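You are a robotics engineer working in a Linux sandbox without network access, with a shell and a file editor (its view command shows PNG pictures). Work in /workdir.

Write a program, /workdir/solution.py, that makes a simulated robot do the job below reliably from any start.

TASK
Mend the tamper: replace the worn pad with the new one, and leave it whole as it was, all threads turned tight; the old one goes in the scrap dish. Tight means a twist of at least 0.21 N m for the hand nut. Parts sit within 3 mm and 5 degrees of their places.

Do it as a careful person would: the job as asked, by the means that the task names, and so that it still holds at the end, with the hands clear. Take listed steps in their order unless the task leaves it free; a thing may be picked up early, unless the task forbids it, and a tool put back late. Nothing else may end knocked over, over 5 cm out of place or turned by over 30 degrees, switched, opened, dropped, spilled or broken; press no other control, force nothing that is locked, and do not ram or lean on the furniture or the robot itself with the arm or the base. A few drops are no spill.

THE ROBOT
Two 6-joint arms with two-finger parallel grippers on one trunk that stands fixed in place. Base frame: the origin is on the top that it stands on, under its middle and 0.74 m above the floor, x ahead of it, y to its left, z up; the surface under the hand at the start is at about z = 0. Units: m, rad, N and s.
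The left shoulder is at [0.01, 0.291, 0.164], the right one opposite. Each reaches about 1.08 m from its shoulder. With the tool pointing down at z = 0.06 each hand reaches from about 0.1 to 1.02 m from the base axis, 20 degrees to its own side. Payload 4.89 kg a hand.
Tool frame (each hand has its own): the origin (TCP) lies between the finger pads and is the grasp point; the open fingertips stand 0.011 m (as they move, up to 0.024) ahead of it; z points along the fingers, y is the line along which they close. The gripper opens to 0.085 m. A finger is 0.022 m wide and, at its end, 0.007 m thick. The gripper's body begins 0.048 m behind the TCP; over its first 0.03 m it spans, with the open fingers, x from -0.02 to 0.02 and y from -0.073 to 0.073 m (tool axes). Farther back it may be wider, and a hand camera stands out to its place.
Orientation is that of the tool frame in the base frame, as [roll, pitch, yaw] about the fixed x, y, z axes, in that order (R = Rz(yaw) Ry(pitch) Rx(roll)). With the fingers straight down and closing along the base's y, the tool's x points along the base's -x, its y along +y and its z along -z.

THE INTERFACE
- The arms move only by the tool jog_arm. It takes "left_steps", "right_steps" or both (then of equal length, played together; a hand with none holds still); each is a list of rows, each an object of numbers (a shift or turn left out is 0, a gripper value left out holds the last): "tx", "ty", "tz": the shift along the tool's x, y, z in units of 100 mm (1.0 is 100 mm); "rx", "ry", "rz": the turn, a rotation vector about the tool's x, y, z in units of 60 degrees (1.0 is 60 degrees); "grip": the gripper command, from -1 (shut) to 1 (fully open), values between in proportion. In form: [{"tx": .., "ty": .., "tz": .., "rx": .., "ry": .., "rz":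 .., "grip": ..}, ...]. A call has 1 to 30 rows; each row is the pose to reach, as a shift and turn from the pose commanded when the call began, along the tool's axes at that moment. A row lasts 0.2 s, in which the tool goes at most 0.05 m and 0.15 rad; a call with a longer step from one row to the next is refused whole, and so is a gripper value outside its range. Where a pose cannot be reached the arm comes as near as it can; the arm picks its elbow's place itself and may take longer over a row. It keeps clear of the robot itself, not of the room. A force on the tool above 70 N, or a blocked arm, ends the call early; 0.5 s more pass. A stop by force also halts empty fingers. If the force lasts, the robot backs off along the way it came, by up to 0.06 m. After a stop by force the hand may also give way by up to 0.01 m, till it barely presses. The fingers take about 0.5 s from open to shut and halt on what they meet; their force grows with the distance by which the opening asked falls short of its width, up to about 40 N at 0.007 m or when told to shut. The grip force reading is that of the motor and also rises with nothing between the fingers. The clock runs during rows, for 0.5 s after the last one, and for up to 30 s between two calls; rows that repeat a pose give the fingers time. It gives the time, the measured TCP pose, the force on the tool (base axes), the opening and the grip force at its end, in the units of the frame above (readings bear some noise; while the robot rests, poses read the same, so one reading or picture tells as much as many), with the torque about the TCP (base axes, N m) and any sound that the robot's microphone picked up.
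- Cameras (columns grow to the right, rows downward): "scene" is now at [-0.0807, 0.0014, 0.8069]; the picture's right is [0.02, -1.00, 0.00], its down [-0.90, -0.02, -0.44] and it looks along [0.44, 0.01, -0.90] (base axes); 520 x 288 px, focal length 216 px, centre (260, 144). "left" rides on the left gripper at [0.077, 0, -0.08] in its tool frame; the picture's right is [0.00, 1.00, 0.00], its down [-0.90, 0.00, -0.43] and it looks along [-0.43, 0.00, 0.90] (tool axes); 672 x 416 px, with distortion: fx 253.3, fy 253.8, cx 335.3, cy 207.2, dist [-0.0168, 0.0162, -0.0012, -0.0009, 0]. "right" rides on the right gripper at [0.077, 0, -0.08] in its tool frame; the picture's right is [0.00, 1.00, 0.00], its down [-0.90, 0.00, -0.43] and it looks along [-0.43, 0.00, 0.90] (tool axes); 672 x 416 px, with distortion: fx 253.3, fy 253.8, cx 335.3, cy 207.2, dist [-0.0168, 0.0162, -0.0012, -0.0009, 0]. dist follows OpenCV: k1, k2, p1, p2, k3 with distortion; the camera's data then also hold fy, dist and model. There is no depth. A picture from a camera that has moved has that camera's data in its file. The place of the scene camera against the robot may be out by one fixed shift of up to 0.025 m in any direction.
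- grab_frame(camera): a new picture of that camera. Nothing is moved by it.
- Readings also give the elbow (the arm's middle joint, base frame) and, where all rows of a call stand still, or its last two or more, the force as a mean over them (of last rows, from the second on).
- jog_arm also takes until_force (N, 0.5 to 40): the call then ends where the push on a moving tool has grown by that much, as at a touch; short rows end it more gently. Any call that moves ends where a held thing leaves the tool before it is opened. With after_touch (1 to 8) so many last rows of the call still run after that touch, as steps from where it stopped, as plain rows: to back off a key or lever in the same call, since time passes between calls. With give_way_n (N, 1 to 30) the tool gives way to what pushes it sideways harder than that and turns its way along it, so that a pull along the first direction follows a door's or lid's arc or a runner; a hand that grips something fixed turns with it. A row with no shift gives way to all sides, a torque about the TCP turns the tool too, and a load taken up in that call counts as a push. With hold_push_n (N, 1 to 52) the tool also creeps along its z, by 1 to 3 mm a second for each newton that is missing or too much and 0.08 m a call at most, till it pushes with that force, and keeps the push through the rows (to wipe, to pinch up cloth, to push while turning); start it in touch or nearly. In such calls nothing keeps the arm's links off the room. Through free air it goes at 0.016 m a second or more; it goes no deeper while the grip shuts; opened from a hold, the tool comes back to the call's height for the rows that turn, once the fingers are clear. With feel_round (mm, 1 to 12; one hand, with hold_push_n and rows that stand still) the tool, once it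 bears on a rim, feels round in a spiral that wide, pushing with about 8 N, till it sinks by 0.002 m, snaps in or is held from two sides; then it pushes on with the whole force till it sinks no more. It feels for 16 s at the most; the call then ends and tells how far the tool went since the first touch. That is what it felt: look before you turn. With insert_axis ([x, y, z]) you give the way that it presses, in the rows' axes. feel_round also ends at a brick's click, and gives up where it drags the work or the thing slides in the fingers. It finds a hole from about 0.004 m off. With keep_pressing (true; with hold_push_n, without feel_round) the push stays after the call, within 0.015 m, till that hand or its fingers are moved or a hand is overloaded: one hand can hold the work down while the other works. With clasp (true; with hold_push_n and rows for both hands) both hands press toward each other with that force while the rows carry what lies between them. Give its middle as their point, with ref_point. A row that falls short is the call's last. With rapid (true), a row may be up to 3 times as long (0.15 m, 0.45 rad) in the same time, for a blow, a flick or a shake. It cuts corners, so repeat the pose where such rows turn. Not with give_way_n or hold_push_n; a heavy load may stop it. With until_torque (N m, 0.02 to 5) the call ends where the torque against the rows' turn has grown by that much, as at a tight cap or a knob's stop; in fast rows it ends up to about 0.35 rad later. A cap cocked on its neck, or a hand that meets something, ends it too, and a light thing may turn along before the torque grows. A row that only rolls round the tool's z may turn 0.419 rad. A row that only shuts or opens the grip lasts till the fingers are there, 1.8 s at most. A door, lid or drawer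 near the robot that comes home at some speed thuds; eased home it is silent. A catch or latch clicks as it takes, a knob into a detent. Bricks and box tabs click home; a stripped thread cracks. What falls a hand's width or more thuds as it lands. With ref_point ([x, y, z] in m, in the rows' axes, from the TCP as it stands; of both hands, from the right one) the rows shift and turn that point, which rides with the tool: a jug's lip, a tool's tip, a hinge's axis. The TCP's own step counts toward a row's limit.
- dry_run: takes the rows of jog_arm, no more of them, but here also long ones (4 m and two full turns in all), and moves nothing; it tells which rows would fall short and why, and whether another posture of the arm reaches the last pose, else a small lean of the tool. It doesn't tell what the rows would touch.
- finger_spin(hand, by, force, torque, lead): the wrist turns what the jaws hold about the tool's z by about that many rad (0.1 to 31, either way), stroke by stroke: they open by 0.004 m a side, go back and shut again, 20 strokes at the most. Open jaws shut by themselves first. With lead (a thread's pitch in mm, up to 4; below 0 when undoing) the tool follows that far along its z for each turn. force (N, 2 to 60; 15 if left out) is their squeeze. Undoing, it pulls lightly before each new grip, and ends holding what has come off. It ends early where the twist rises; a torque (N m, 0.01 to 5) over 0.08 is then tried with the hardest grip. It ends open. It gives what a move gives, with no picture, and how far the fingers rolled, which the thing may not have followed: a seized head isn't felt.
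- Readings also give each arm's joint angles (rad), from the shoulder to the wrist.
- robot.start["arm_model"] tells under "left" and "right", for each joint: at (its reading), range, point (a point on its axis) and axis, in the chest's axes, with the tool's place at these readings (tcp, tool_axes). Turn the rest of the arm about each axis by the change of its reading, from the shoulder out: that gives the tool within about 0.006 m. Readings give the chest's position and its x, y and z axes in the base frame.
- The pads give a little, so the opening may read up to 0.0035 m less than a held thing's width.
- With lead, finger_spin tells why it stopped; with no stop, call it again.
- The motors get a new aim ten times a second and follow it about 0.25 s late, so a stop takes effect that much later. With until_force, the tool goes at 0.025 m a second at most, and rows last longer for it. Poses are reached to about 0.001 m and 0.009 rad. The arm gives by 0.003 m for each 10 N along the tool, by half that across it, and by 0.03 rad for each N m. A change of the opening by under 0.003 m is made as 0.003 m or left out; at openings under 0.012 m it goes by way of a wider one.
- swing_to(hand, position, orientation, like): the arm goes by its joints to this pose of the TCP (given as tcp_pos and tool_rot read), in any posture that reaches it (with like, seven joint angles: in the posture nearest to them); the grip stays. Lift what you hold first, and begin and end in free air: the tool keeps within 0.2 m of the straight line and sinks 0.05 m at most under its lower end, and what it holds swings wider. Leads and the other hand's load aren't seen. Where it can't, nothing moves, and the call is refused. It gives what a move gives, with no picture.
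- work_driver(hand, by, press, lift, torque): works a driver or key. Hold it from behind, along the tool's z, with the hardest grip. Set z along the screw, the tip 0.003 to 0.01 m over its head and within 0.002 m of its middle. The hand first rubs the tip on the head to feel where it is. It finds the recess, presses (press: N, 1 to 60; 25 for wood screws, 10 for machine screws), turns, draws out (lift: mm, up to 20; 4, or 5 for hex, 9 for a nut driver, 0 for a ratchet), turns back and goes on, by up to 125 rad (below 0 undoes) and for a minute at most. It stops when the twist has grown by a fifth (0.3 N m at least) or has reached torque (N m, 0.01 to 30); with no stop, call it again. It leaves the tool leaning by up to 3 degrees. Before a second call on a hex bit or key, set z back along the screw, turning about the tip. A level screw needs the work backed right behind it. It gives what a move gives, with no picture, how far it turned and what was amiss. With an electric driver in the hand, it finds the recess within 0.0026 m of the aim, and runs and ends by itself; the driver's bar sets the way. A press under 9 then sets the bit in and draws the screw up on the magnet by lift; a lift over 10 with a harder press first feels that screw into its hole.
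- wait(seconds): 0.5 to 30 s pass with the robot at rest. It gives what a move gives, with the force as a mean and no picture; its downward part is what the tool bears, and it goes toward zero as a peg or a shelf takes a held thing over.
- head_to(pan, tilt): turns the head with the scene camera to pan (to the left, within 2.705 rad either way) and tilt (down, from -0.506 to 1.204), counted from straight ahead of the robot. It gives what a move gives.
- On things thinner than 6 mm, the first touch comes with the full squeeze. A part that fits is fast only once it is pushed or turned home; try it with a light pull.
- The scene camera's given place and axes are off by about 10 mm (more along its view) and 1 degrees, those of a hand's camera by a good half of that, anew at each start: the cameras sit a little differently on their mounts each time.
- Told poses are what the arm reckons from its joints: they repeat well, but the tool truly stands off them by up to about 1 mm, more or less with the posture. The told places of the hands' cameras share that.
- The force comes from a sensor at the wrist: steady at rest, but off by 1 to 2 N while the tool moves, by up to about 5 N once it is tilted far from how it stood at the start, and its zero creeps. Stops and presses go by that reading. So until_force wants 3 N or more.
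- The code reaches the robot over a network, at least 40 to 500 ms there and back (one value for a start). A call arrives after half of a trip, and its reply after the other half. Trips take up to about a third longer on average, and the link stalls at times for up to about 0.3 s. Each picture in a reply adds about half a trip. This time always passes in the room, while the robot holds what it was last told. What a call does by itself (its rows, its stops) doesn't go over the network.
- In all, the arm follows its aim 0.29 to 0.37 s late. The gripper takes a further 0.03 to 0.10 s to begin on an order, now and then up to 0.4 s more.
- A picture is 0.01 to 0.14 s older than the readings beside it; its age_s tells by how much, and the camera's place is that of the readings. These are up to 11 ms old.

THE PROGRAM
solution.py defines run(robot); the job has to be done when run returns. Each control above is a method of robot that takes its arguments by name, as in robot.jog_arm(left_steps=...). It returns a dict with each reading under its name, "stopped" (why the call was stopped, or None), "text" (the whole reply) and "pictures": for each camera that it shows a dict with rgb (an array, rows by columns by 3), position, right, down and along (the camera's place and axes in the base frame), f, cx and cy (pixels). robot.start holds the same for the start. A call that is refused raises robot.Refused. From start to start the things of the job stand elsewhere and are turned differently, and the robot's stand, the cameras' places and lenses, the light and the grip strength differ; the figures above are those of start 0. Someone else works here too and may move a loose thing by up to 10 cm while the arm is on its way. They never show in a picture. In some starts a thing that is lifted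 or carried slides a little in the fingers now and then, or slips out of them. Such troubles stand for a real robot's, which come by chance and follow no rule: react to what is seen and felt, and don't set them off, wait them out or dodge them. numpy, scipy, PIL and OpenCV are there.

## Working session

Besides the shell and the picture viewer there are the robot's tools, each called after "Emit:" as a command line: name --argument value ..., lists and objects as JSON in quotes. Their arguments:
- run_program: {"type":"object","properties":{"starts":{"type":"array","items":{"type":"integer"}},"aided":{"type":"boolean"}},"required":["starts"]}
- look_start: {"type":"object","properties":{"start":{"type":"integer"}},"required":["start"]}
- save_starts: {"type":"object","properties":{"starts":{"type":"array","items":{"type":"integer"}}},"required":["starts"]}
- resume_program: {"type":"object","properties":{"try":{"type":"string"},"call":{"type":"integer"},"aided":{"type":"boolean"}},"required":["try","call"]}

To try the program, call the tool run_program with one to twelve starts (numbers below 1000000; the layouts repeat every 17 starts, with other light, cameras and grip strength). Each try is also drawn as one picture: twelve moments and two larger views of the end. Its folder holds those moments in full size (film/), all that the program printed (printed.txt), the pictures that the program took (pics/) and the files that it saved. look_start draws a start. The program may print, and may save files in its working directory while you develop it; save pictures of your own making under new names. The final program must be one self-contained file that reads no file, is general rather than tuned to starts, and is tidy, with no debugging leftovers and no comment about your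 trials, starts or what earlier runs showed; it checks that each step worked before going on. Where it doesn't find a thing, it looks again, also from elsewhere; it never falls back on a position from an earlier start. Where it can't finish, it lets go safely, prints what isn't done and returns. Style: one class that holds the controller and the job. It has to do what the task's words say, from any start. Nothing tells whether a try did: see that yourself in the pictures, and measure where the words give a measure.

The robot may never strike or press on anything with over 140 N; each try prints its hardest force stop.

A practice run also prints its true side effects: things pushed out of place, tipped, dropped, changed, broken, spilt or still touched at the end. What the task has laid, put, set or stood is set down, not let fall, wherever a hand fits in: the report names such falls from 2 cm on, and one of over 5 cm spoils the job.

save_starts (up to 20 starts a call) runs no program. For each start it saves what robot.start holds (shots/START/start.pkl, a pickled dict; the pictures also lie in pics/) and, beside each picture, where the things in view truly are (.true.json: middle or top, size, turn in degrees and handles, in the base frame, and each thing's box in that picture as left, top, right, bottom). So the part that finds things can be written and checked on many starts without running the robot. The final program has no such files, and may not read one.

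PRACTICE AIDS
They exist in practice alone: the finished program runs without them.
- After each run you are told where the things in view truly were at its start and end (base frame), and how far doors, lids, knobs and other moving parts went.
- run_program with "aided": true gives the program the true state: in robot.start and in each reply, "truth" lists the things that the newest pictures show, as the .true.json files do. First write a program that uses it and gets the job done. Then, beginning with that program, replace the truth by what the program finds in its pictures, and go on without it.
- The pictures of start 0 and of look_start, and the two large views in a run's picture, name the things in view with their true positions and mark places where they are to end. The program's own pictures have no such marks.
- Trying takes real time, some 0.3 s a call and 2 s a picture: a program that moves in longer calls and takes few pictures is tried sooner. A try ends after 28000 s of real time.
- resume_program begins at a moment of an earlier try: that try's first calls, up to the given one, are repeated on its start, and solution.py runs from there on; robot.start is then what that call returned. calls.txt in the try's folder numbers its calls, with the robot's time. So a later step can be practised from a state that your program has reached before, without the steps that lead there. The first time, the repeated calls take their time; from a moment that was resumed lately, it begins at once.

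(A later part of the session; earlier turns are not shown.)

View /workdir/v/scenes.png

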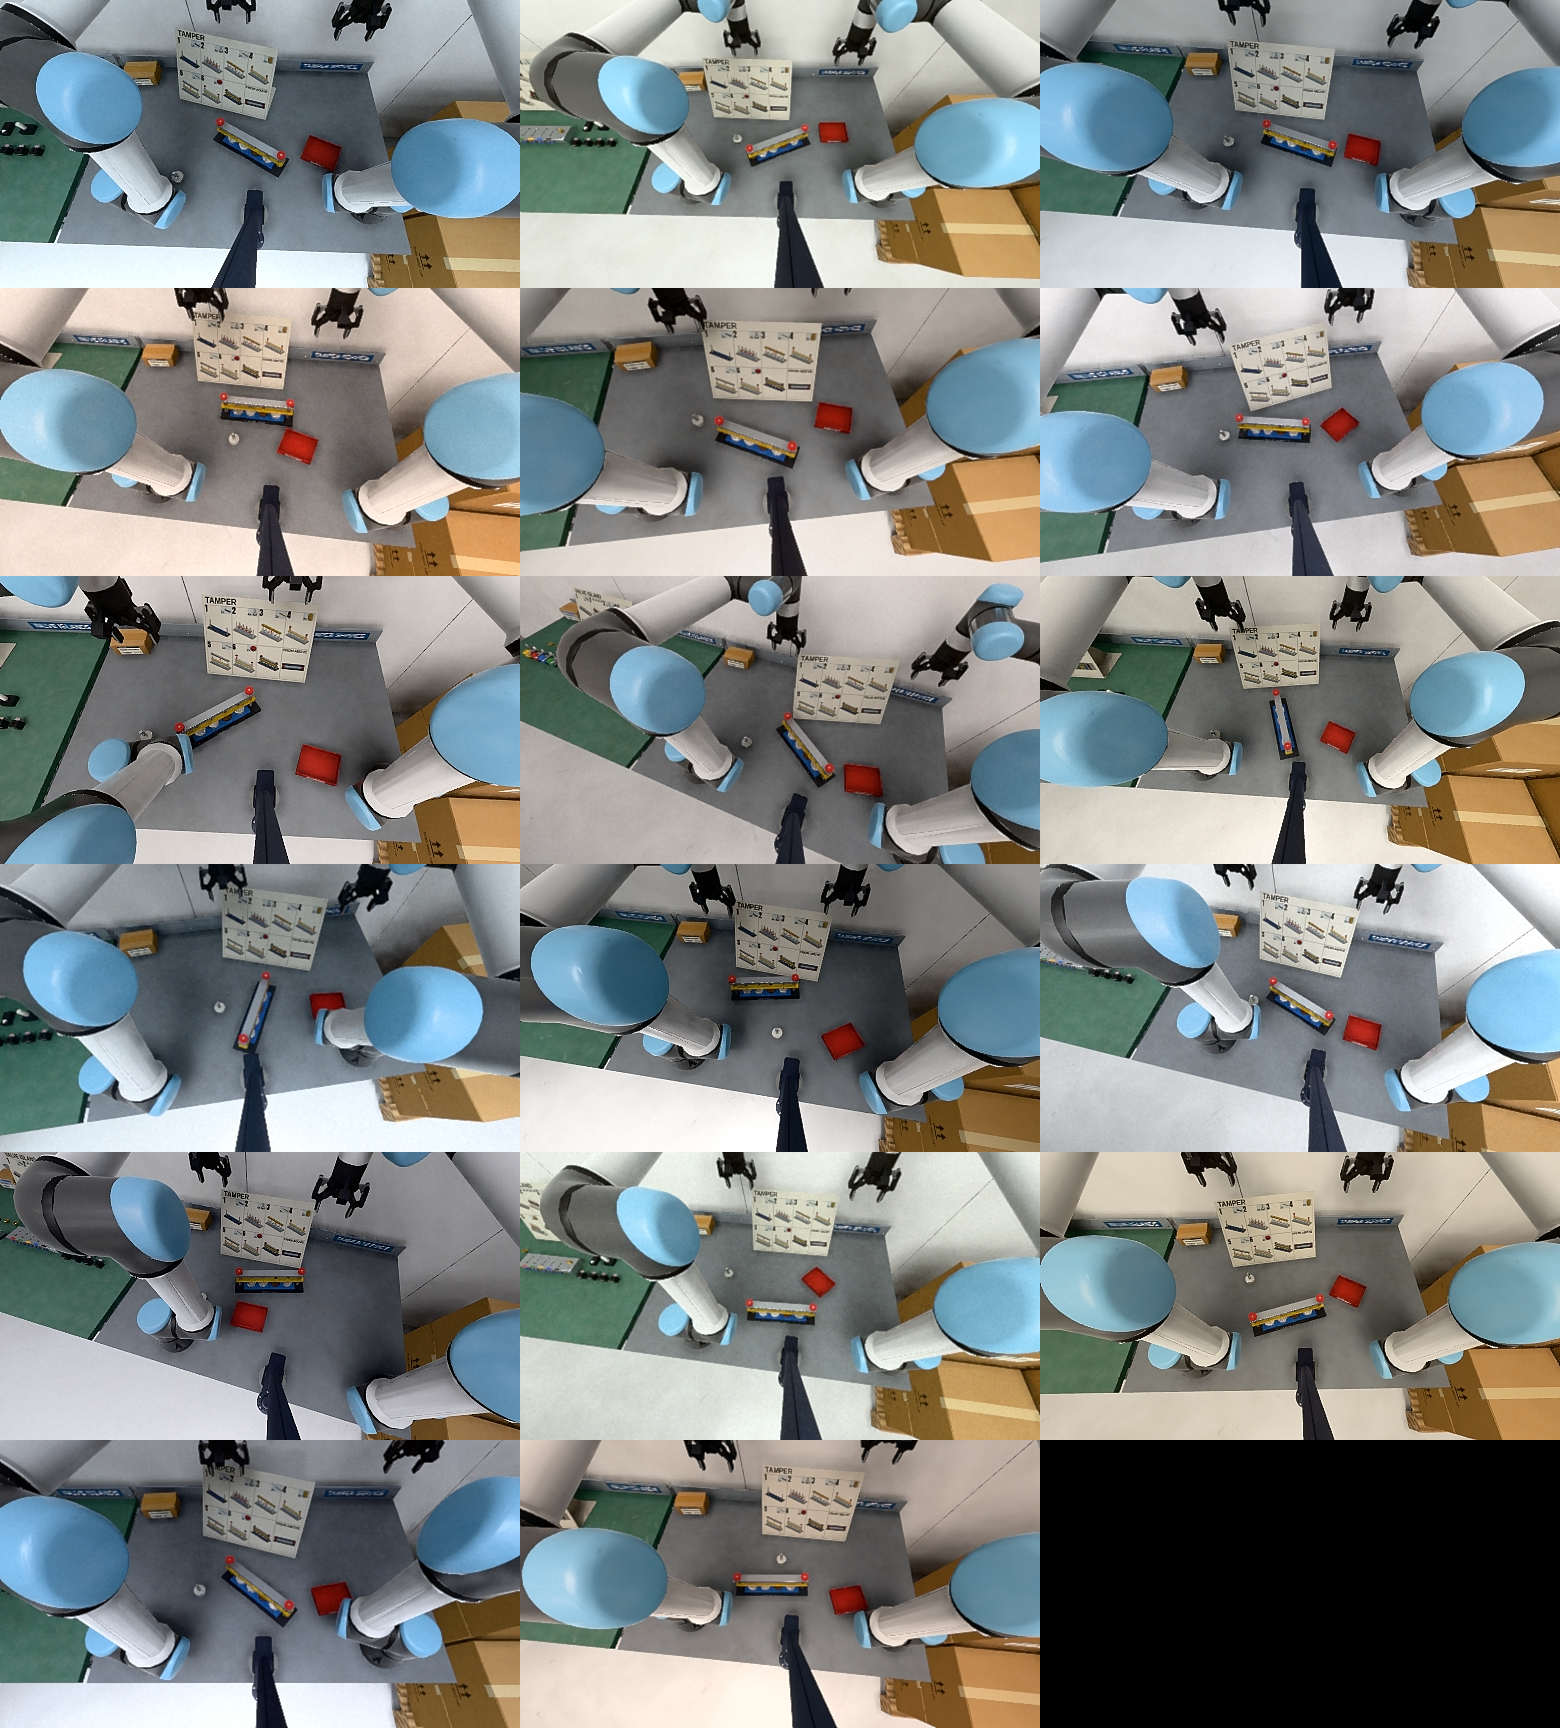

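View /workdir/v/s0.png

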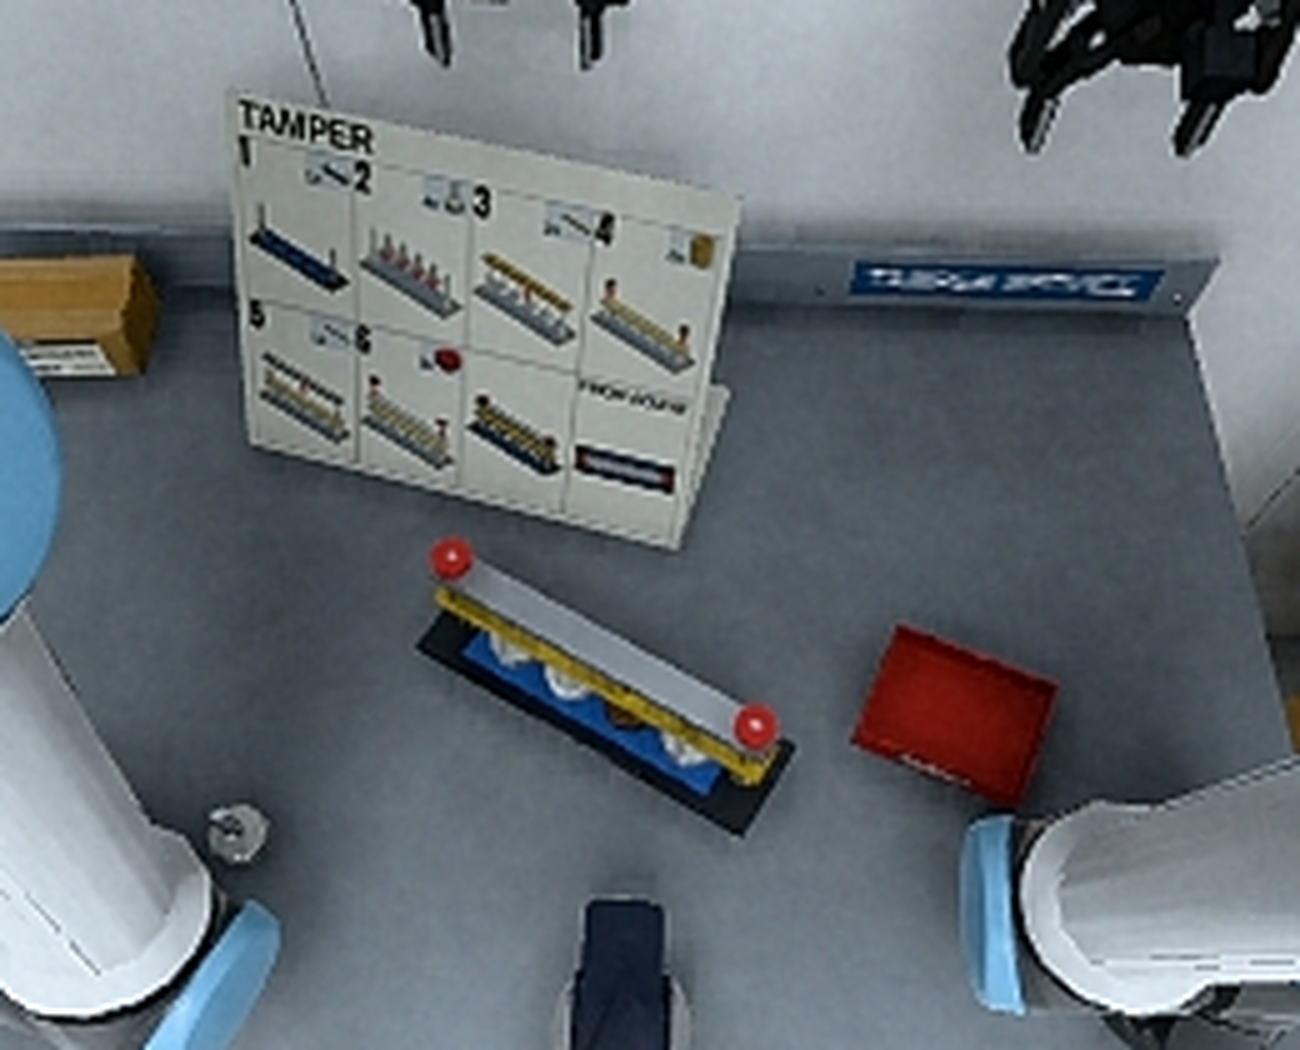

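View /workdir/v/l0.png

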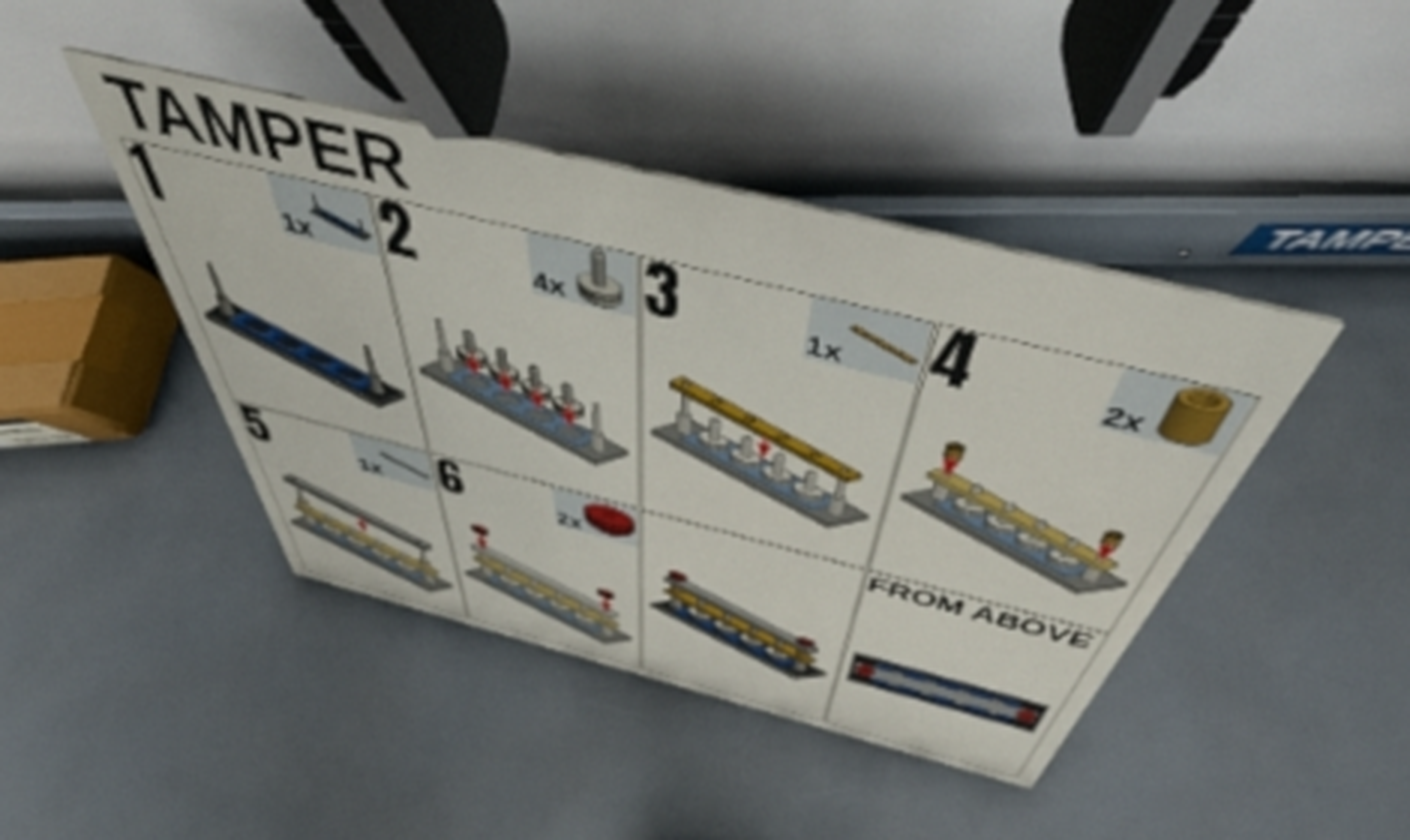

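```bash
cd /workdir; python3 -c "
import json,pickle
for i in range(17):
    T={}
    print('---',i, pickle.load(open(f'shots/{i}/start.pkl','rb'))['left_tcp_pos'],pickle.load(open(f'shots/{i}/start.pkl','rb'))['right_tcp_pos'])
    d=json.load(open(f'shots/{i}/pics/000_scene.true.json'))
    for t in d['things']:
        if 'centre' in t: print('  ',t['name'],t['centre'],t['size'],t['yaw'])
"
```

```text
--- 0 [0.5546, 0.0856, 0.3841] [0.4842, -0.2832, 0.3871]
   setting plate [0.267, 0.028, 0.059] [0.32, 0.09, 0.118] -120.0
   pad [0.309, 0.101, 0.046] [0.044, 0.044, 0.061] -120.0
   pad [0.281, 0.052, 0.046] [0.044, 0.044, 0.061] -120.0
   pad [0.138, 0.306, 0.031] [0.044, 0.044, 0.061] 80.0
   pad [0.226, -0.045, 0.046] [0.044, 0.044, 0.061] -120.0
   guide bar [0.267, 0.028, 0.058] [0.304, 0.03, 0.012] -120.0
   top bar [0.267, 0.028, 0.095] [0.304, 0.03, 0.014] -120.0
   spacer [0.334, 0.145, 0.076] [0.022, 0.022, 0.024] -120.0
   hand nut [0.334, 0.145, 0.11] [0.03, 0.03, 0.017] -120.0
   hand nut [0.2, -0.09, 0.11] [0.03, 0.03, 0.017] -120.0
   worn pad [0.254, 0.003, 0.046] [0.044, 0.044, 0.061] -120.0
   tamper leaflet [0.562, 0.147, 0.133] [0.42, 0.193, 0.265] -104.0
   scrap dish [0.259, -0.265, 0.013] [0.14, 0.11, 0.026] -112.0
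--- 1 [0.5824, 0.1841, 0.3035] [0.5048, -0.2447, 0.3223]
   setting plate [0.267, 0.038, 0.059] [0.32, 0.09, 0.118] -67.0
   pad [0.255, 0.063, 0.046] [0.044, 0.044, 0.061] -67.0
   pad [0.31, 0.251, 0.031] [0.044, 0.044, 0.061] 33.0
   guide bar [0.267, 0.038, 0.058] [0.304, 0.03, 0.012] -67.0
   top bar [0.267, 0.038, 0.095] [0.304, 0.03, 0.014] -67.0
   hand nut [0.213, 0.161, 0.11] [0.03, 0.03, 0.017] -67.0
   hand nut [0.32, -0.086, 0.11] [0.03, 0.03, 0.017] -67.0
   tamper leaflet [0.541, 0.189, 0.133] [0.42, 0.193, 0.265] -92.0
   scrap dish [0.357, -0.246, 0.013] [0.14, 0.11, 0.026] -89.0
--- 2 [0.5144, 0.2235, 0.3909] [0.5548, -0.2999, 0.3148]
   setting plate [0.278, 0.047, 0.059] [0.32, 0.09, 0.118] -106.0
   pad [0.301, 0.127, 0.046] [0.044, 0.044, 0.061] -106.0
   pad [0.286, 0.073, 0.046] [0.044, 0.044, 0.061] -106.0
   pad [0.27, 0.348, 0.031] [0.044, 0.044, 0.061] 84.0
   pad [0.255, -0.034, 0.046] [0.044, 0.044, 0.061] -106.0
   guide bar [0.278, 0.047, 0.058] [0.304, 0.03, 0.012] -106.0
   top bar [0.278, 0.047, 0.095] [0.304, 0.03, 0.014] -106.0
   hand nut [0.314, 0.176, 0.11] [0.03, 0.03, 0.017] -106.0
   hand nut [0.241, -0.083, 0.11] [0.03, 0.03, 0.017] -106.0
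   worn pad [0.27, 0.02, 0.046] [0.044, 0.044, 0.061] -106.0
   tamper leaflet [0.528, 0.144, 0.133] [0.42, 0.193, 0.265] -93.0
   scrap dish [0.281, -0.226, 0.013] [0.14, 0.11, 0.026] -101.0
--- 3 [0.5027, 0.2492, 0.3934] [0.5402, -0.1514, 0.3325]
   setting plate [0.406, 0.088, 0.059] [0.32, 0.09, 0.118] -91.0
   pad [0.408, 0.172, 0.046] [0.044, 0.044, 0.061] -91.0
   pad [0.407, 0.116, 0.046] [0.044, 0.044, 0.061] -91.0
   pad [0.27, 0.17, 0.031] [0.044, 0.044, 0.061] -134.0
   pad [0.404, 0.004, 0.046] [0.044, 0.044, 0.061] -91.0
   guide bar [0.406, 0.088, 0.058] [0.304, 0.03, 0.012] -91.0
   top bar [0.406, 0.088, 0.095] [0.304, 0.03, 0.014] -91.0
   hand nut [0.409, 0.223, 0.11] [0.03, 0.03, 0.017] -91.0
   hand nut [0.403, -0.047, 0.11] [0.03, 0.03, 0.017] -91.0
   worn pad [0.406, 0.06, 0.046] [0.044, 0.044, 0.061] -91.0
   tamper leaflet [0.66, 0.188, 0.133] [0.42, 0.193, 0.265] -92.0
   scrap dish [0.265, -0.095, 0.013] [0.14, 0.11, 0.026] -107.0
--- 4 [0.5116, 0.2296, 0.3119] [0.5225, -0.2046, 0.3941]
   setting plate [0.228, 0.056, 0.059] [0.32, 0.09, 0.118] -116.0
   pad [0.265, 0.132, 0.046] [0.044, 0.044, 0.061] -116.0
   pad [0.24, 0.081, 0.046] [0.044, 0.044, 0.061] -116.0
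   pad [0.35, 0.288, 0.031] [0.044, 0.044, 0.061] 98.0
   pad [0.191, -0.019, 0.046] [0.044, 0.044, 0.061] -116.0
   guide bar [0.228, 0.056, 0.058] [0.304, 0.03, 0.012] -116.0
   top bar [0.228, 0.056, 0.095] [0.304, 0.03, 0.014] -116.0
   hand nut [0.288, 0.177, 0.11] [0.03, 0.03, 0.017] -116.0
   hand nut [0.168, -0.065, 0.11] [0.03, 0.03, 0.017] -116.0
   worn pad [0.215, 0.031, 0.046] [0.044, 0.044, 0.061] -116.0
   tamper leaflet [0.523, 0.009, 0.133] [0.42, 0.193, 0.265] -98.0
   scrap dish [0.309, -0.259, 0.013] [0.14, 0.11, 0.026] -108.0
--- 5 [0.5104, 0.2327, 0.3681] [0.514, -0.2245, 0.3941]
   setting plate [0.334, 0.064, 0.059] [0.32, 0.09, 0.118] -102.0
   pad [0.352, 0.147, 0.046] [0.044, 0.044, 0.061] -102.0
   pad [0.34, 0.092, 0.046] [0.044, 0.044, 0.061] -102.0
   pad [0.339, 0.287, 0.031] [0.044, 0.044, 0.061] -51.0
   pad [0.317, -0.018, 0.046] [0.044, 0.044, 0.061] -102.0
   guide bar [0.334, 0.064, 0.058] [0.304, 0.03, 0.012] -102.0
   top bar [0.334, 0.064, 0.095] [0.304, 0.03, 0.014] -102.0
   spacer [0.362, 0.196, 0.076] [0.022, 0.022, 0.024] -102.0
   hand nut [0.362, 0.196, 0.11] [0.03, 0.03, 0.017] -102.0
   hand nut [0.307, -0.068, 0.11] [0.03, 0.03, 0.017] -102.0
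   worn pad [0.329, 0.037, 0.046] [0.044, 0.044, 0.061] -102.0
   tamper leaflet [0.6, -0.014, 0.133] [0.42, 0.193, 0.265] -78.0
   scrap dish [0.33, -0.231, 0.013] [0.14, 0.11, 0.026] -57.0
--- 6 [0.3318, 0.3394, 0.3747] [0.4725, -0.0449, 0.3929]
   setting plate [0.278, 0.18, 0.059] [0.32, 0.09, 0.118] -55.0
   pad [0.23, 0.249, 0.046] [0.044, 0.044, 0.061] -55.0
   pad [0.262, 0.203, 0.046] [0.044, 0.044, 0.061] -55.0
   pad [0.2, 0.447, 0.031] [0.044, 0.044, 0.061] 5.0
   pad [0.326, 0.111, 0.046] [0.044, 0.044, 0.061] -55.0
   guide bar [0.278, 0.18, 0.058] [0.304, 0.03, 0.012] -55.0
   top bar [0.278, 0.18, 0.095] [0.304, 0.03, 0.014] -55.0
   hand nut [0.201, 0.291, 0.11] [0.03, 0.03, 0.017] -55.0
   hand nut [0.355, 0.069, 0.11] [0.03, 0.03, 0.017] -55.0
   worn pad [0.294, 0.157, 0.046] [0.044, 0.044, 0.061] -55.0
   tamper leaflet [0.585, 0.047, 0.133] [0.42, 0.193, 0.265] -94.0
--- 7 [0.5138, 0.2243, 0.3169] [0.5637, -0.2954, 0.3026]
   setting plate [0.278, 0.042, 0.059] [0.32, 0.09, 0.118] -126.0
   pad [0.328, 0.11, 0.046] [0.044, 0.044, 0.061] -126.0
   pad [0.295, 0.064, 0.046] [0.044, 0.044, 0.061] -126.0
   pad [0.222, 0.291, 0.031] [0.044, 0.044, 0.061] -103.0
   pad [0.228, -0.026, 0.046] [0.044, 0.044, 0.061] -126.0
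   guide bar [0.278, 0.042, 0.058] [0.304, 0.03, 0.012] -126.0
   top bar [0.278, 0.042, 0.095] [0.304, 0.03, 0.014] -126.0
   hand nut [0.358, 0.151, 0.11] [0.03, 0.03, 0.017] -126.0
   hand nut [0.198, -0.067, 0.11] [0.03, 0.03, 0.017] -126.0
   worn pad [0.262, 0.019, 0.046] [0.044, 0.044, 0.061] -126.0
   tamper leaflet [0.579, -0.03, 0.133] [0.42, 0.193, 0.265] -73.0
   scrap dish [0.243, -0.215, 0.013] [0.14, 0.11, 0.026] -77.0
--- 8 [0.4834, 0.2853, 0.3725] [0.5791, -0.1578, 0.3304]
   setting plate [0.262, 0.09, 0.059] [0.32, 0.09, 0.118] -163.0
   pad [0.342, 0.115, 0.046] [0.044, 0.044, 0.061] -163.0
   pad [0.195, 0.409, 0.031] [0.044, 0.044, 0.061] -46.0
   guide bar [0.262, 0.09, 0.058] [0.304, 0.03, 0.012] -163.0
   top bar [0.262, 0.09, 0.095] [0.304, 0.03, 0.014] -163.0
   spacer [0.391, 0.13, 0.076] [0.022, 0.022, 0.024] -163.0
   hand nut [0.391, 0.13, 0.11] [0.03, 0.03, 0.017] -163.0
   hand nut [0.133, 0.051, 0.11] [0.03, 0.03, 0.017] -163.0
   tamper leaflet [0.603, 0.14, 0.133] [0.42, 0.193, 0.265] -81.0
--- 9 [0.5607, 0.0139, 0.3346] [0.4484, -0.4049, 0.3263]
   setting plate [0.249, -0.04, 0.059] [0.32, 0.09, 0.118] -26.0
   pad [0.305, 0.108, 0.031] [0.044, 0.044, 0.061] 91.0
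   pad [0.325, -0.076, 0.046] [0.044, 0.044, 0.061] -26.0
   guide bar [0.249, -0.04, 0.058] [0.304, 0.03, 0.012] -26.0
   top bar [0.249, -0.04, 0.095] [0.304, 0.03, 0.014] -26.0
   spacer [0.371, -0.098, 0.076] [0.022, 0.022, 0.024] -26.0
   hand nut [0.128, 0.018, 0.11] [0.03, 0.03, 0.017] -26.0
   hand nut [0.371, -0.098, 0.11] [0.03, 0.03, 0.017] -26.0
   worn pad [0.275, -0.052, 0.046] [0.044, 0.044, 0.061] -26.0
   tamper leaflet [0.601, -0.151, 0.133] [0.42, 0.193, 0.265] -109.0
   scrap dish [0.251, -0.349, 0.013] [0.14, 0.11, 0.026] -94.0
--- 10 [0.5243, 0.3407, 0.3144] [0.5523, -0.0993, 0.3337]
   setting plate [0.389, 0.162, 0.059] [0.32, 0.09, 0.118] -80.0
   pad [0.374, 0.245, 0.046] [0.044, 0.044, 0.061] -80.0
   pad [0.384, 0.189, 0.046] [0.044, 0.044, 0.061] -80.0
   pad [0.188, 0.074, 0.031] [0.044, 0.044, 0.061] -142.0
   pad [0.403, 0.079, 0.046] [0.044, 0.044, 0.061] -80.0
   guide bar [0.389, 0.162, 0.058] [0.304, 0.03, 0.012] -80.0
   top bar [0.389, 0.162, 0.095] [0.304, 0.03, 0.014] -80.0
   hand nut [0.366, 0.295, 0.11] [0.03, 0.03, 0.017] -80.0
   hand nut [0.412, 0.029, 0.11] [0.03, 0.03, 0.017] -80.0
   worn pad [0.393, 0.134, 0.046] [0.044, 0.044, 0.061] -80.0
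   tamper leaflet [0.592, 0.122, 0.133] [0.42, 0.193, 0.265] -95.0
   guide bushes carton [0.695, 0.62, 0.03] [0.15, 0.1, 0.06] -86.0
--- 11 [0.5647, 0.4115, 0.3304] [0.5548, -0.0826, 0.3203]
   setting plate [0.259, 0.113, 0.059] [0.32, 0.09, 0.118] -112.0
   pad [0.291, 0.191, 0.046] [0.044, 0.044, 0.061] -112.0
   pad [0.247, 0.326, 0.031] [0.044, 0.044, 0.061] -111.0
   pad [0.228, 0.035, 0.046] [0.044, 0.044, 0.061] -112.0
   guide bar [0.259, 0.113, 0.058] [0.304, 0.03, 0.012] -112.0
   top bar [0.259, 0.113, 0.095] [0.304, 0.03, 0.014] -112.0
   hand nut [0.31, 0.238, 0.11] [0.03, 0.03, 0.017] -112.0
   hand nut [0.208, -0.012, 0.11] [0.03, 0.03, 0.017] -112.0
   worn pad [0.249, 0.087, 0.046] [0.044, 0.044, 0.061] -112.0
   tamper leaflet [0.571, 0.161, 0.133] [0.42, 0.193, 0.265] -93.0
   guide bushes carton [0.645, 0.62, 0.03] [0.15, 0.1, 0.06] -86.0
--- 12 [0.5744, 0.3983, 0.3553] [0.4725, -0.0484, 0.4005]
   setting plate [0.402, 0.114, 0.059] [0.32, 0.09, 0.118] -73.0
   pad [0.378, 0.195, 0.046] [0.044, 0.044, 0.061] -73.0
   pad [0.394, 0.141, 0.046] [0.044, 0.044, 0.061] -73.0
   pad [0.426, 0.034, 0.046] [0.044, 0.044, 0.061] -73.0
   guide bar [0.402, 0.114, 0.058] [0.304, 0.03, 0.012] -73.0
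   top bar [0.402, 0.114, 0.095] [0.304, 0.03, 0.014] -73.0
   spacer [0.441, -0.015, 0.076] [0.022, 0.022, 0.024] -73.0
   hand nut [0.364, 0.244, 0.11] [0.03, 0.03, 0.017] -73.0
   hand nut [0.441, -0.015, 0.11] [0.03, 0.03, 0.017] -73.0
   worn pad [0.41, 0.087, 0.046] [0.044, 0.044, 0.061] -73.0
   tamper leaflet [0.624, 0.203, 0.133] [0.42, 0.193, 0.265] -87.0
   guide bushes carton [0.695, 0.62, 0.03] [0.15, 0.1, 0.06] -86.0
--- 13 [0.6084, 0.2799, 0.3474] [0.5237, -0.2005, 0.3925]
   setting plate [0.197, 0.059, 0.059] [0.32, 0.09, 0.118] -87.0
   pad [0.193, 0.143, 0.046] [0.044, 0.044, 0.061] -87.0
   pad [0.383, 0.362, 0.031] [0.044, 0.044, 0.061] -167.0
   guide bar [0.197, 0.059, 0.058] [0.304, 0.03, 0.012] -87.0
   top bar [0.197, 0.059, 0.095] [0.304, 0.03, 0.014] -87.0
   hand nut [0.19, 0.194, 0.11] [0.03, 0.03, 0.017] -87.0
   hand nut [0.203, -0.076, 0.11] [0.03, 0.03, 0.017] -87.0
   tamper leaflet [0.664, 0.057, 0.133] [0.42, 0.193, 0.265] -89.0
   scrap dish [0.392, -0.11, 0.013] [0.14, 0.11, 0.026] 47.0
--- 14 [0.5511, 0.2787, 0.406] [0.5282, -0.1888, 0.3935]
   setting plate [0.229, 0.066, 0.059] [0.32, 0.09, 0.118] -74.0
   pad [0.206, 0.147, 0.046] [0.044, 0.044, 0.061] -74.0
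   pad [0.221, 0.093, 0.046] [0.044, 0.044, 0.061] -74.0
   pad [0.421, 0.253, 0.031] [0.044, 0.044, 0.061] -118.0
   pad [0.252, -0.015, 0.046] [0.044, 0.044, 0.061] -74.0
   guide bar [0.229, 0.066, 0.058] [0.304, 0.03, 0.012] -74.0
   top bar [0.229, 0.066, 0.095] [0.304, 0.03, 0.014] -74.0
   hand nut [0.192, 0.196, 0.11] [0.03, 0.03, 0.017] -74.0
   hand nut [0.266, -0.064, 0.11] [0.03, 0.03, 0.017] -74.0
   worn pad [0.236, 0.039, 0.046] [0.044, 0.044, 0.061] -74.0
   tamper leaflet [0.622, 0.151, 0.133] [0.42, 0.193, 0.265] -82.0
   scrap dish [0.349, -0.208, 0.013] [0.14, 0.11, 0.026] -119.0
--- 15 [0.5487, 0.1164, 0.3193] [0.5599, -0.4388, 0.3235]
   setting plate [0.263, 0.018, 0.059] [0.32, 0.09, 0.118] -130.0
   pad [0.317, 0.082, 0.046] [0.044, 0.044, 0.061] -130.0
   pad [0.281, 0.039, 0.046] [0.044, 0.044, 0.061] -130.0
   pad [0.271, 0.246, 0.031] [0.044, 0.044, 0.061] -52.0
   pad [0.208, -0.046, 0.046] [0.044, 0.044, 0.061] -130.0
   guide bar [0.263, 0.018, 0.058] [0.304, 0.03, 0.012] -130.0
   top bar [0.263, 0.018, 0.095] [0.304, 0.03, 0.014] -130.0
   hand nut [0.35, 0.121, 0.11] [0.03, 0.03, 0.017] -130.0
   hand nut [0.175, -0.085, 0.11] [0.03, 0.03, 0.017] -130.0
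   worn pad [0.244, -0.004, 0.046] [0.044, 0.044, 0.061] -130.0
   tamper leaflet [0.576, 0.036, 0.133] [0.42, 0.193, 0.265] -106.0
--- 16 [0.4799, 0.2905, 0.3711] [0.5153, -0.2221, 0.4072]
   setting plate [0.218, 0.095, 0.059] [0.32, 0.09, 0.118] -85.0
   pad [0.211, 0.178, 0.046] [0.044, 0.044, 0.061] -85.0
   pad [0.216, 0.123, 0.046] [0.044, 0.044, 0.061] -85.0
   pad [0.358, 0.065, 0.031] [0.044, 0.044, 0.061] 3.0
   pad [0.226, 0.011, 0.046] [0.044, 0.044, 0.061] -85.0
   guide bar [0.218, 0.095, 0.058] [0.304, 0.03, 0.012] -85.0
   top bar [0.218, 0.095, 0.095] [0.304, 0.03, 0.014] -85.0
   hand nut [0.206, 0.229, 0.11] [0.03, 0.03, 0.017] -85.0
   hand nut [0.23, -0.04, 0.11] [0.03, 0.03, 0.017] -85.0
   worn pad [0.221, 0.067, 0.046] [0.044, 0.044, 0.061] -85.0
   tamper leaflet [0.595, -0.036, 0.133] [0.42, 0.193, 0.265] -91.0
```

```bash
cd /workdir; mkdir -p dev; cat > dev/base.py <<'EOF'
import pickle, time
import numpy as np
from scipy.spatial.transform import Rotation as Rot

def down(yaw, lean=0.0):
    """tool pointing down, x axis along heading yaw; lean turns about tool y"""
    c, s = np.cos(yaw), np.sin(yaw)
    R = np.array([[c, s, 0], [s, -c, 0], [0, 0, -1.0]])
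    return R @ Rot.from_rotvec([0, lean, 0]).as_matrix()

class Base:
    def __init__(self, robot):
        self.robot = robot
        self.last = robot.start
        self.shots = []
    def pose(self, h):
        return np.array(self.last[h + '_tcp_pos']), Rot.from_euler('xyz', self.last[h + '_tool_rot']).as_matrix()
    def call(self, name, **kw):
        r = getattr(self.robot, name)(**kw)
        if 'left_tcp_pos' in r:
            self.last = r
        return r
    def rows(self, h, p, R, step=0.04, turn=0.13, grip=None):
        p0, R0 = self.pose(h)
        if R is None: R = R0
        d = R0.T @ (np.asarray(p) - p0)
        w = Rot.from_matrix(R0.T @ R).as_rotvec()
        n = max(1, int(np.ceil(max(np.linalg.norm(d) / step, np.linalg.norm(w) / turn))))
        out = []
        for i in range(1, n + 1):
            a, b = d * i / n * 10, w * i / n / (np.pi / 3)
            row = dict(tx=a[0], ty=a[1], tz=a[2], rx=b[0], ry=b[1], rz=b[2])
            if grip is not None: row['grip'] = grip
            out.append({k: float(v) for k, v in row.items()})
        return out
    def go(self, h, p, R=None, step=0.04, grip=None, **kw):
        while True:
            rows = self.rows(h, p, R, step=step, grip=grip)
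            r = self.call('jog_arm', **{h + '_steps': rows[:30]}, **kw)
            if len(rows) <= 30 or r['stopped']:
                break
        q, Q = self.pose(h)
        print('go', h, np.round(p, 4), 'err', np.round((q - p) * 1000, 1), 'F', r[h + '_wrist_force'], 'T', r[h+'_ft_torque'], 'gap', r[h+'_finger_gap'], r[h+'_finger_force'], 'stop', r['stopped'], 't', r['time_s'])
        return r
    def grip(self, h, gap, n=3):
        g = float(np.clip(gap / 0.085 * 2 - 1, -1, 1))
        r = self.call('jog_arm', **{h + '_steps': [dict(grip=g)] * n})
        print('grip', h, gap, '->', r[h + '_finger_gap'], r[h + '_finger_force'], 'F', r[h + '_wrist_force'], 'T', r[h+'_ft_torque'], r['time_s'])
        return r
    def shot(self, cam, tag=''):
        r = self.call('grab_frame', camera=cam)
        s = dict(r['pictures'][cam]); s['tag'] = tag; s['cam'] = cam
        s['read'] = {k: v for k, v in self.last.items() if k not in ('pictures',)}
        s['truth'] = r.get('truth')
        self.shots.append(s)
        return s
    def dump(self):
        pickle.dump(self.shots, open('shots.pkl', 'wb'))
EOF
cat dev/base.py > solution.py; cat >> solution.py <<'EOF'

def run(robot):
    b = Base(robot)
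    T = robot.start['truth']
    print(type(T), T if not isinstance(T, list) else T[:3])
    c = np.array([0.267, 0.028, 0]); yaw = np.radians(-120)
    u = np.array([np.cos(yaw), np.sin(yaw), 0]); v = np.array([-u[1], u[0], 0]); Z = np.array([0, 0, 1.0])
    r = b.go('right', [0.35, -0.45, 0.38], down(np.pi))
    print(r['text']); print(r.keys(), r['pictures'].keys())
    b.go('left', [0.35, 0.1, 0.36], down(np.pi))
    r = robot.grab_frame(camera='left'); print(r['text'], r.keys())
    b.shot('left', 'high')
    head = np.arctan2(-v[1], -v[0])
    for s in (-0.135, 0, 0.135):
        b.go('left', c + s * u + 0.16 * Z, down(head)); b.shot('left', 'top')
    b.go('left', c + 0.2 * Z - 0.06 * v, down(head)); b.shot('left', 'mid')
    b.go('left', c + 0.10 * Z - 0.07 * v + 0.05 * Z, down(head, -0.4)); b.shot('left', 'side')
    for s in (-0.1, 0.1):
        b.go('left', c + 0.10 * Z - 0.06 * v + s * u, down(head, -0.4)); b.shot('left', 'side')
    b.go('left', c + 0.25 * Z, down(head))
    b.go('left', [0.2, 0.26, 0.25], down(np.pi)); b.shot('left', 'pad')
    b.dump()
EOF
```

```text
(no output)
```

Emit:
run_program --starts '[0]' --aided true

```text
start 0: the program ran to its end; ended at 23 s after 21 calls; force stops 0; side effects: none; picture: runs/003_start0/film.png
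truly, at the start (base frame, m): setting plate middle [0.267, 0.028, 0.059], turned -120.0 degrees; pad middle [0.309, 0.101, 0.046], turned -120.0 degrees; pad middle [0.281, 0.052, 0.046], turned -120.0 degrees; pad middle [0.138, 0.306, 0.031], turned 80.0 degrees; pad middle [0.226, -0.045, 0.046], turned -120.0 degrees; guide bar middle [0.267, 0.028, 0.058], turned -120.0 degrees; top bar middle [0.267, 0.028, 0.095], turned -120.0 degrees; spacer middle [0.334, 0.145, 0.076], turned -120.0 degrees; hand nut middle [0.334, 0.145, 0.11], turned -120.0 degrees; hand nut middle [0.2, -0.09, 0.11], turned -120.0 degrees; worn pad middle [0.254, 0.003, 0.046], turned -120.0 degrees; scrap dish top [0.259, -0.265, 0.004], turned -112.0 degrees; tamper leaflet middle [0.562, 0.147, 0.133], turned -104.0 degrees; scrap dish middle [0.259, -0.265, 0.013], turned -112.0 degrees
truly, at the end (base frame, m): setting plate middle [0.267, 0.028, 0.059], turned -120.0 degrees; pad middle [0.309, 0.101, 0.046], turned -120.0 degrees; pad middle [0.281, 0.052, 0.046], turned -120.0 degrees; pad middle [0.138, 0.306, 0.031], turned 80.0 degrees; pad middle [0.226, -0.045, 0.046], turned -120.0 degrees; guide bar middle [0.267, 0.028, 0.058], turned -120.0 degrees; top bar middle [0.267, 0.028, 0.095], turned -120.0 degrees; spacer middle [0.334, 0.145, 0.076], turned -120.0 degrees; spacer middle [0.2, -0.09, 0.076], turned -120.0 degrees; hand nut middle [0.334, 0.145, 0.11], turned -120.0 degrees; hand nut middle [0.2, -0.09, 0.11], turned -120.0 degrees; worn pad middle [0.254, 0.003, 0.046], turned -120.0 degrees; scrap dish top [0.259, -0.265, 0.004], turned -112.0 degrees; tamper leaflet middle [0.562, 0.147, 0.133], turned -104.0 degrees; scrap dish middle [0.259, -0.265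, 0.013], turned -112.0 degrees
ft_wrist_force: [0.1, -0.1, 0.3]
left_ft_torque: [0.02, 0.02, -0.01]
left_finger_gap: 0.0852
left_finger_force: 0.0
left_joint angles: [0.368, 0.218, 0.0, 1.232, 1.452, 1.571, 0.368]
left_elbow: [0.1431, 0.3801, 0.5789]
right_tcp_pos: [0.3497, -0.4501, 0.3799]
right_tool_rot: [3.138, 0.002, -3.142]
right_wrist_force: [0.1, 0.1, 0.1]
right_ft_torque: [-0.04, 0.05, 0.01]
right_finger_gap: 0.0852
right_finger_force: 0.0
right_joint angles: [-0.585, -0.55, 0.0, 1.874, 1.325, 1.567, -0.585]
right_elbow: [-0.1211, -0.292, 0.5261]
right joints allow a turn about the tool's z of: [3.491, -2.443]
chest position: [0.0, 0.0, 0.1638]
chest axes: [[1.0, -0.0001, 0.0], [0.0001, 1.0, 0.0], [0.0, 0.0, 1.0]]
head pan, tilt: [0.019, 1.119]
dict_keys(['stopped', 'text', 'time_s', 'left_tcp_pos', 'left_tool_rot', 'left_wrist_force', 'left_ft_torque', 'left_finger_gap', 'left_finger_force', 'left_joint angles', 'left_elbow', 'right_tcp_pos', 'right_tool_rot', 'right_wrist_force', 'right_ft_torque', 'right_finger_gap', 'right_finger_force', 'right_joint angles', 'right_elbow', "right joints allow a turn about the tool's z of", 'chest position', 'chest axes', 'head pan, tilt', 'truth', 'pictures']) dict_keys([])
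go left [0.35 0.1  0.36] err [-0.5 -0.1 -0.1] F [0.5, 0.8, 0.5] T [-0.13, 0.06, -0.02] gap 0.0852 0.2 stop None t 4.0
taken dict_keys(['stopped', 'text', 'taken', 'truth', 'pictures'])
go left [0.3345 0.1449 0.16  ] err [-0.4  0.6  0.5] F [0.1, 0.0, 0.2] T [0.0, 0.02, 0.0] gap 0.0852 0.0 stop None t 6.5
go left [0.267 0.028 0.16 ] err [-0.1 -0.1 -0.4] F [0.0, 0.9, 0.0] T [-0.13, 0.02, 0.0] gap 0.0852 0.0 stop None t 8.3
go left [ 0.1995 -0.0889  0.16  ] err [-0.7 -0.1  0.5] F [0.3, 0.9, 0.7] T [-0.12, 0.04, 0.0] gap 0.0852 0.0 stop None t 10.3
go left [0.215 0.058 0.2  ] err [ 0.9 -0.4  0. ] F [0.5, -0.6, 0.2] T [0.07, 0.04, -0.02] gap 0.0852 0.1 stop None t 12.2
go left [0.2064 0.063  0.15  ] err [ 0.7  0.2 -0.4] F [0.8, 0.4, -0.2] T [-0.06, 0.07, -0.04] gap 0.0852 0.0 stop None t 14.1
go left [0.265  0.1446 0.1   ] err [-0.9  0.6  1. ] F [0.4, 0.6, 0.1] T [-0.1, 0.03, -0.07] gap 0.0852 0.0 stop None t 15.7
go left [ 0.165  -0.0286  0.1   ] err [ 0.8 -0.9 -1.1] F [0.3, 1.3, -0.5] T [-0.22, 0.0, -0.1] gap 0.0852 0.1 stop None t 18.0
go left [0.267 0.028 0.25 ] err [ 0.7  1.1 -0.3] F [0.0, 0.1, -0.1] T [-0.01, -0.01, -0.03] gap 0.0852 0.1 stop None t 20.0
go left [0.2  0.26 0.25] err [ 0.  -0.8  0.4] F [1.2, -0.1, 0.4] T [0.0, 0.16, -0.01] gap 0.0852 0.0 stop None t 22.2
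```

```bash
cd /workdir; ls -R runs/003_start0; cat runs/003_start0/calls.txt | head -30; head -c 1500 runs/003_start0/printed.txt; python3 -c "
from PIL import Image
import glob
fs=sorted(glob.glob('runs/003_start0/pics/*left.png'))[2:]
print(fs)
W=Image.new('RGB',(672*3,416*3))
for i,f in enumerate(fs[:9]): W.paste(Image.open(f).rotate(180),((i%3)*672,(i//3)*416))
W.save('v/m.png')
"
```

```text
runs/003_start0:
calls.txt
film
film.png
pics
printed.txt
shots.pkl
solution.py

runs/003_start0/film:
00_0s.png
01_0s.png
02_6s.png
03_6s.png
04_6s.png
05_12s.png
06_12s.png
07_18s.png
08_18s.png
09_18s.png
10_23s.png
11_23s.png

runs/003_start0/pics:
000_left.json
000_left.png
000_right.json
000_right.png
000_scene.json
000_scene.png
003_left.json
003_left.png
004_left.json
004_left.png
007_left.json
007_left.png
009_left.json
009_left.png
011_left.json
011_left.png
014_left.json
014_left.png
016_left.json
016_left.png
018_left.json
018_left.png
021_left.json
021_left.png
024_left.json
024_left.png
1 2.0 s jog_arm
2 4.0 s jog_arm
3 4.2 s grab_frame
4 4.4 s grab_frame
5 6.5 s jog_arm
6 6.7 s grab_frame
7 8.3 s jog_arm
8 8.5 s grab_frame
9 10.3 s jog_arm
10 10.5 s grab_frame
11 12.2 s jog_arm
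12 12.4 s grab_frame
13 14.1 s jog_arm
14 14.2 s grab_frame
15 15.7 s jog_arm
16 15.9 s grab_frame
17 18.0 s jog_arm
18 18.1 s grab_frame
19 20.0 s jog_arm
20 22.2 s jog_arm
21 22.4 s grab_frame
<class 'list'> [{'name': 'setting plate', 'centre': [0.267, 0.028, 0.059], 'size': [0.32, 0.09, 0.118], 'yaw': -120.0, 'tilt': 0, 'foot_top_z': [0.0, 0.118]}, {'name': 'pad', 'centre': [0.309, 0.101, 0.046], 'size': [0.044, 0.044, 0.061], 'yaw': -120.0, 'tilt': 0, 'foot_top_z': [0.015, 0.076]}, {'name': 'pad', 'centre': [0.281, 0.052, 0.046], 'size': [0.044, 0.044, 0.061], 'yaw': -120.0, 'tilt': 0, 'foot_top_z': [0.015, 0.076]}]
go right [ 0.35 -0.45  0.38] err [-0.3 -0.1 -0.1] F [0.1, 0.1, 0.1] T [-0.04, 0.05, 0.01] gap 0.0852 0.0 stop None t 2.0
time_s: 2.0
left_tcp_pos: [0.5546, 0.0855, 0.3842]
left_tool_rot: [-3.14, 0.002, 3.141]
left_wrist_force: [0.1, -0.1, 0.3]
left_ft_torque: [0.02, 0.02, -0.01]
left_finger_gap: 0.0852
left_finger_force: 0.0
left_joint angles: [0.368, 0.218, 0.0, 1.232, 1.452, 1.571, 0.368]
left_elbow: [0.1431, 0.3801, 0.5789]
right_tcp_pos: [0.3497, -0.4501, 0.3799]
right_tool_rot: [3.138, 0.002, -3.142]
right_wrist_force: [0.1, 0.1, 0.1]
right_ft_torque: [-0.04, 0.05, 0.01]
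right_finger_gap: 0.0852
right_finger_force: 0.0
right_joint angles: [-0.585, -0.55, 0.0, 1.874, 1.325, 1.567, -0.585]
right_elbow: [-0.1211, -0.292, 0.5261]
right joints allow a turn about the tool's z of: [3.491, -2.443]
chest position: [0.0, 0.0, 0.1638]
chest axes: [[1.0, -0.0001, 0.0], [0.0001, 1.0, 0.0], [0.0, 0.0, 1.0]]
head pan, tilt: [0.019, 1.119]
dict_keys(['stopped', 'text', 'time_s', 'left_tcp_pos', 'left_tool_rot', 'left_wrist_force', 'left_ft_torque', 'left_finger_['runs/003_start0/pics/004_left.png', 'runs/003_start0/pics/007_left.png', 'runs/003_start0/pics/009_left.png', 'runs/003_start0/pics/011_left.png', 'runs/003_start0/pics/014_left.png', 'runs/003_start0/pics/016_left.png', 'runs/003_start0/pics/018_left.png', 'runs/003_start0/pics/021_left.png', 'runs/003_start0/pics/024_left.png']
```

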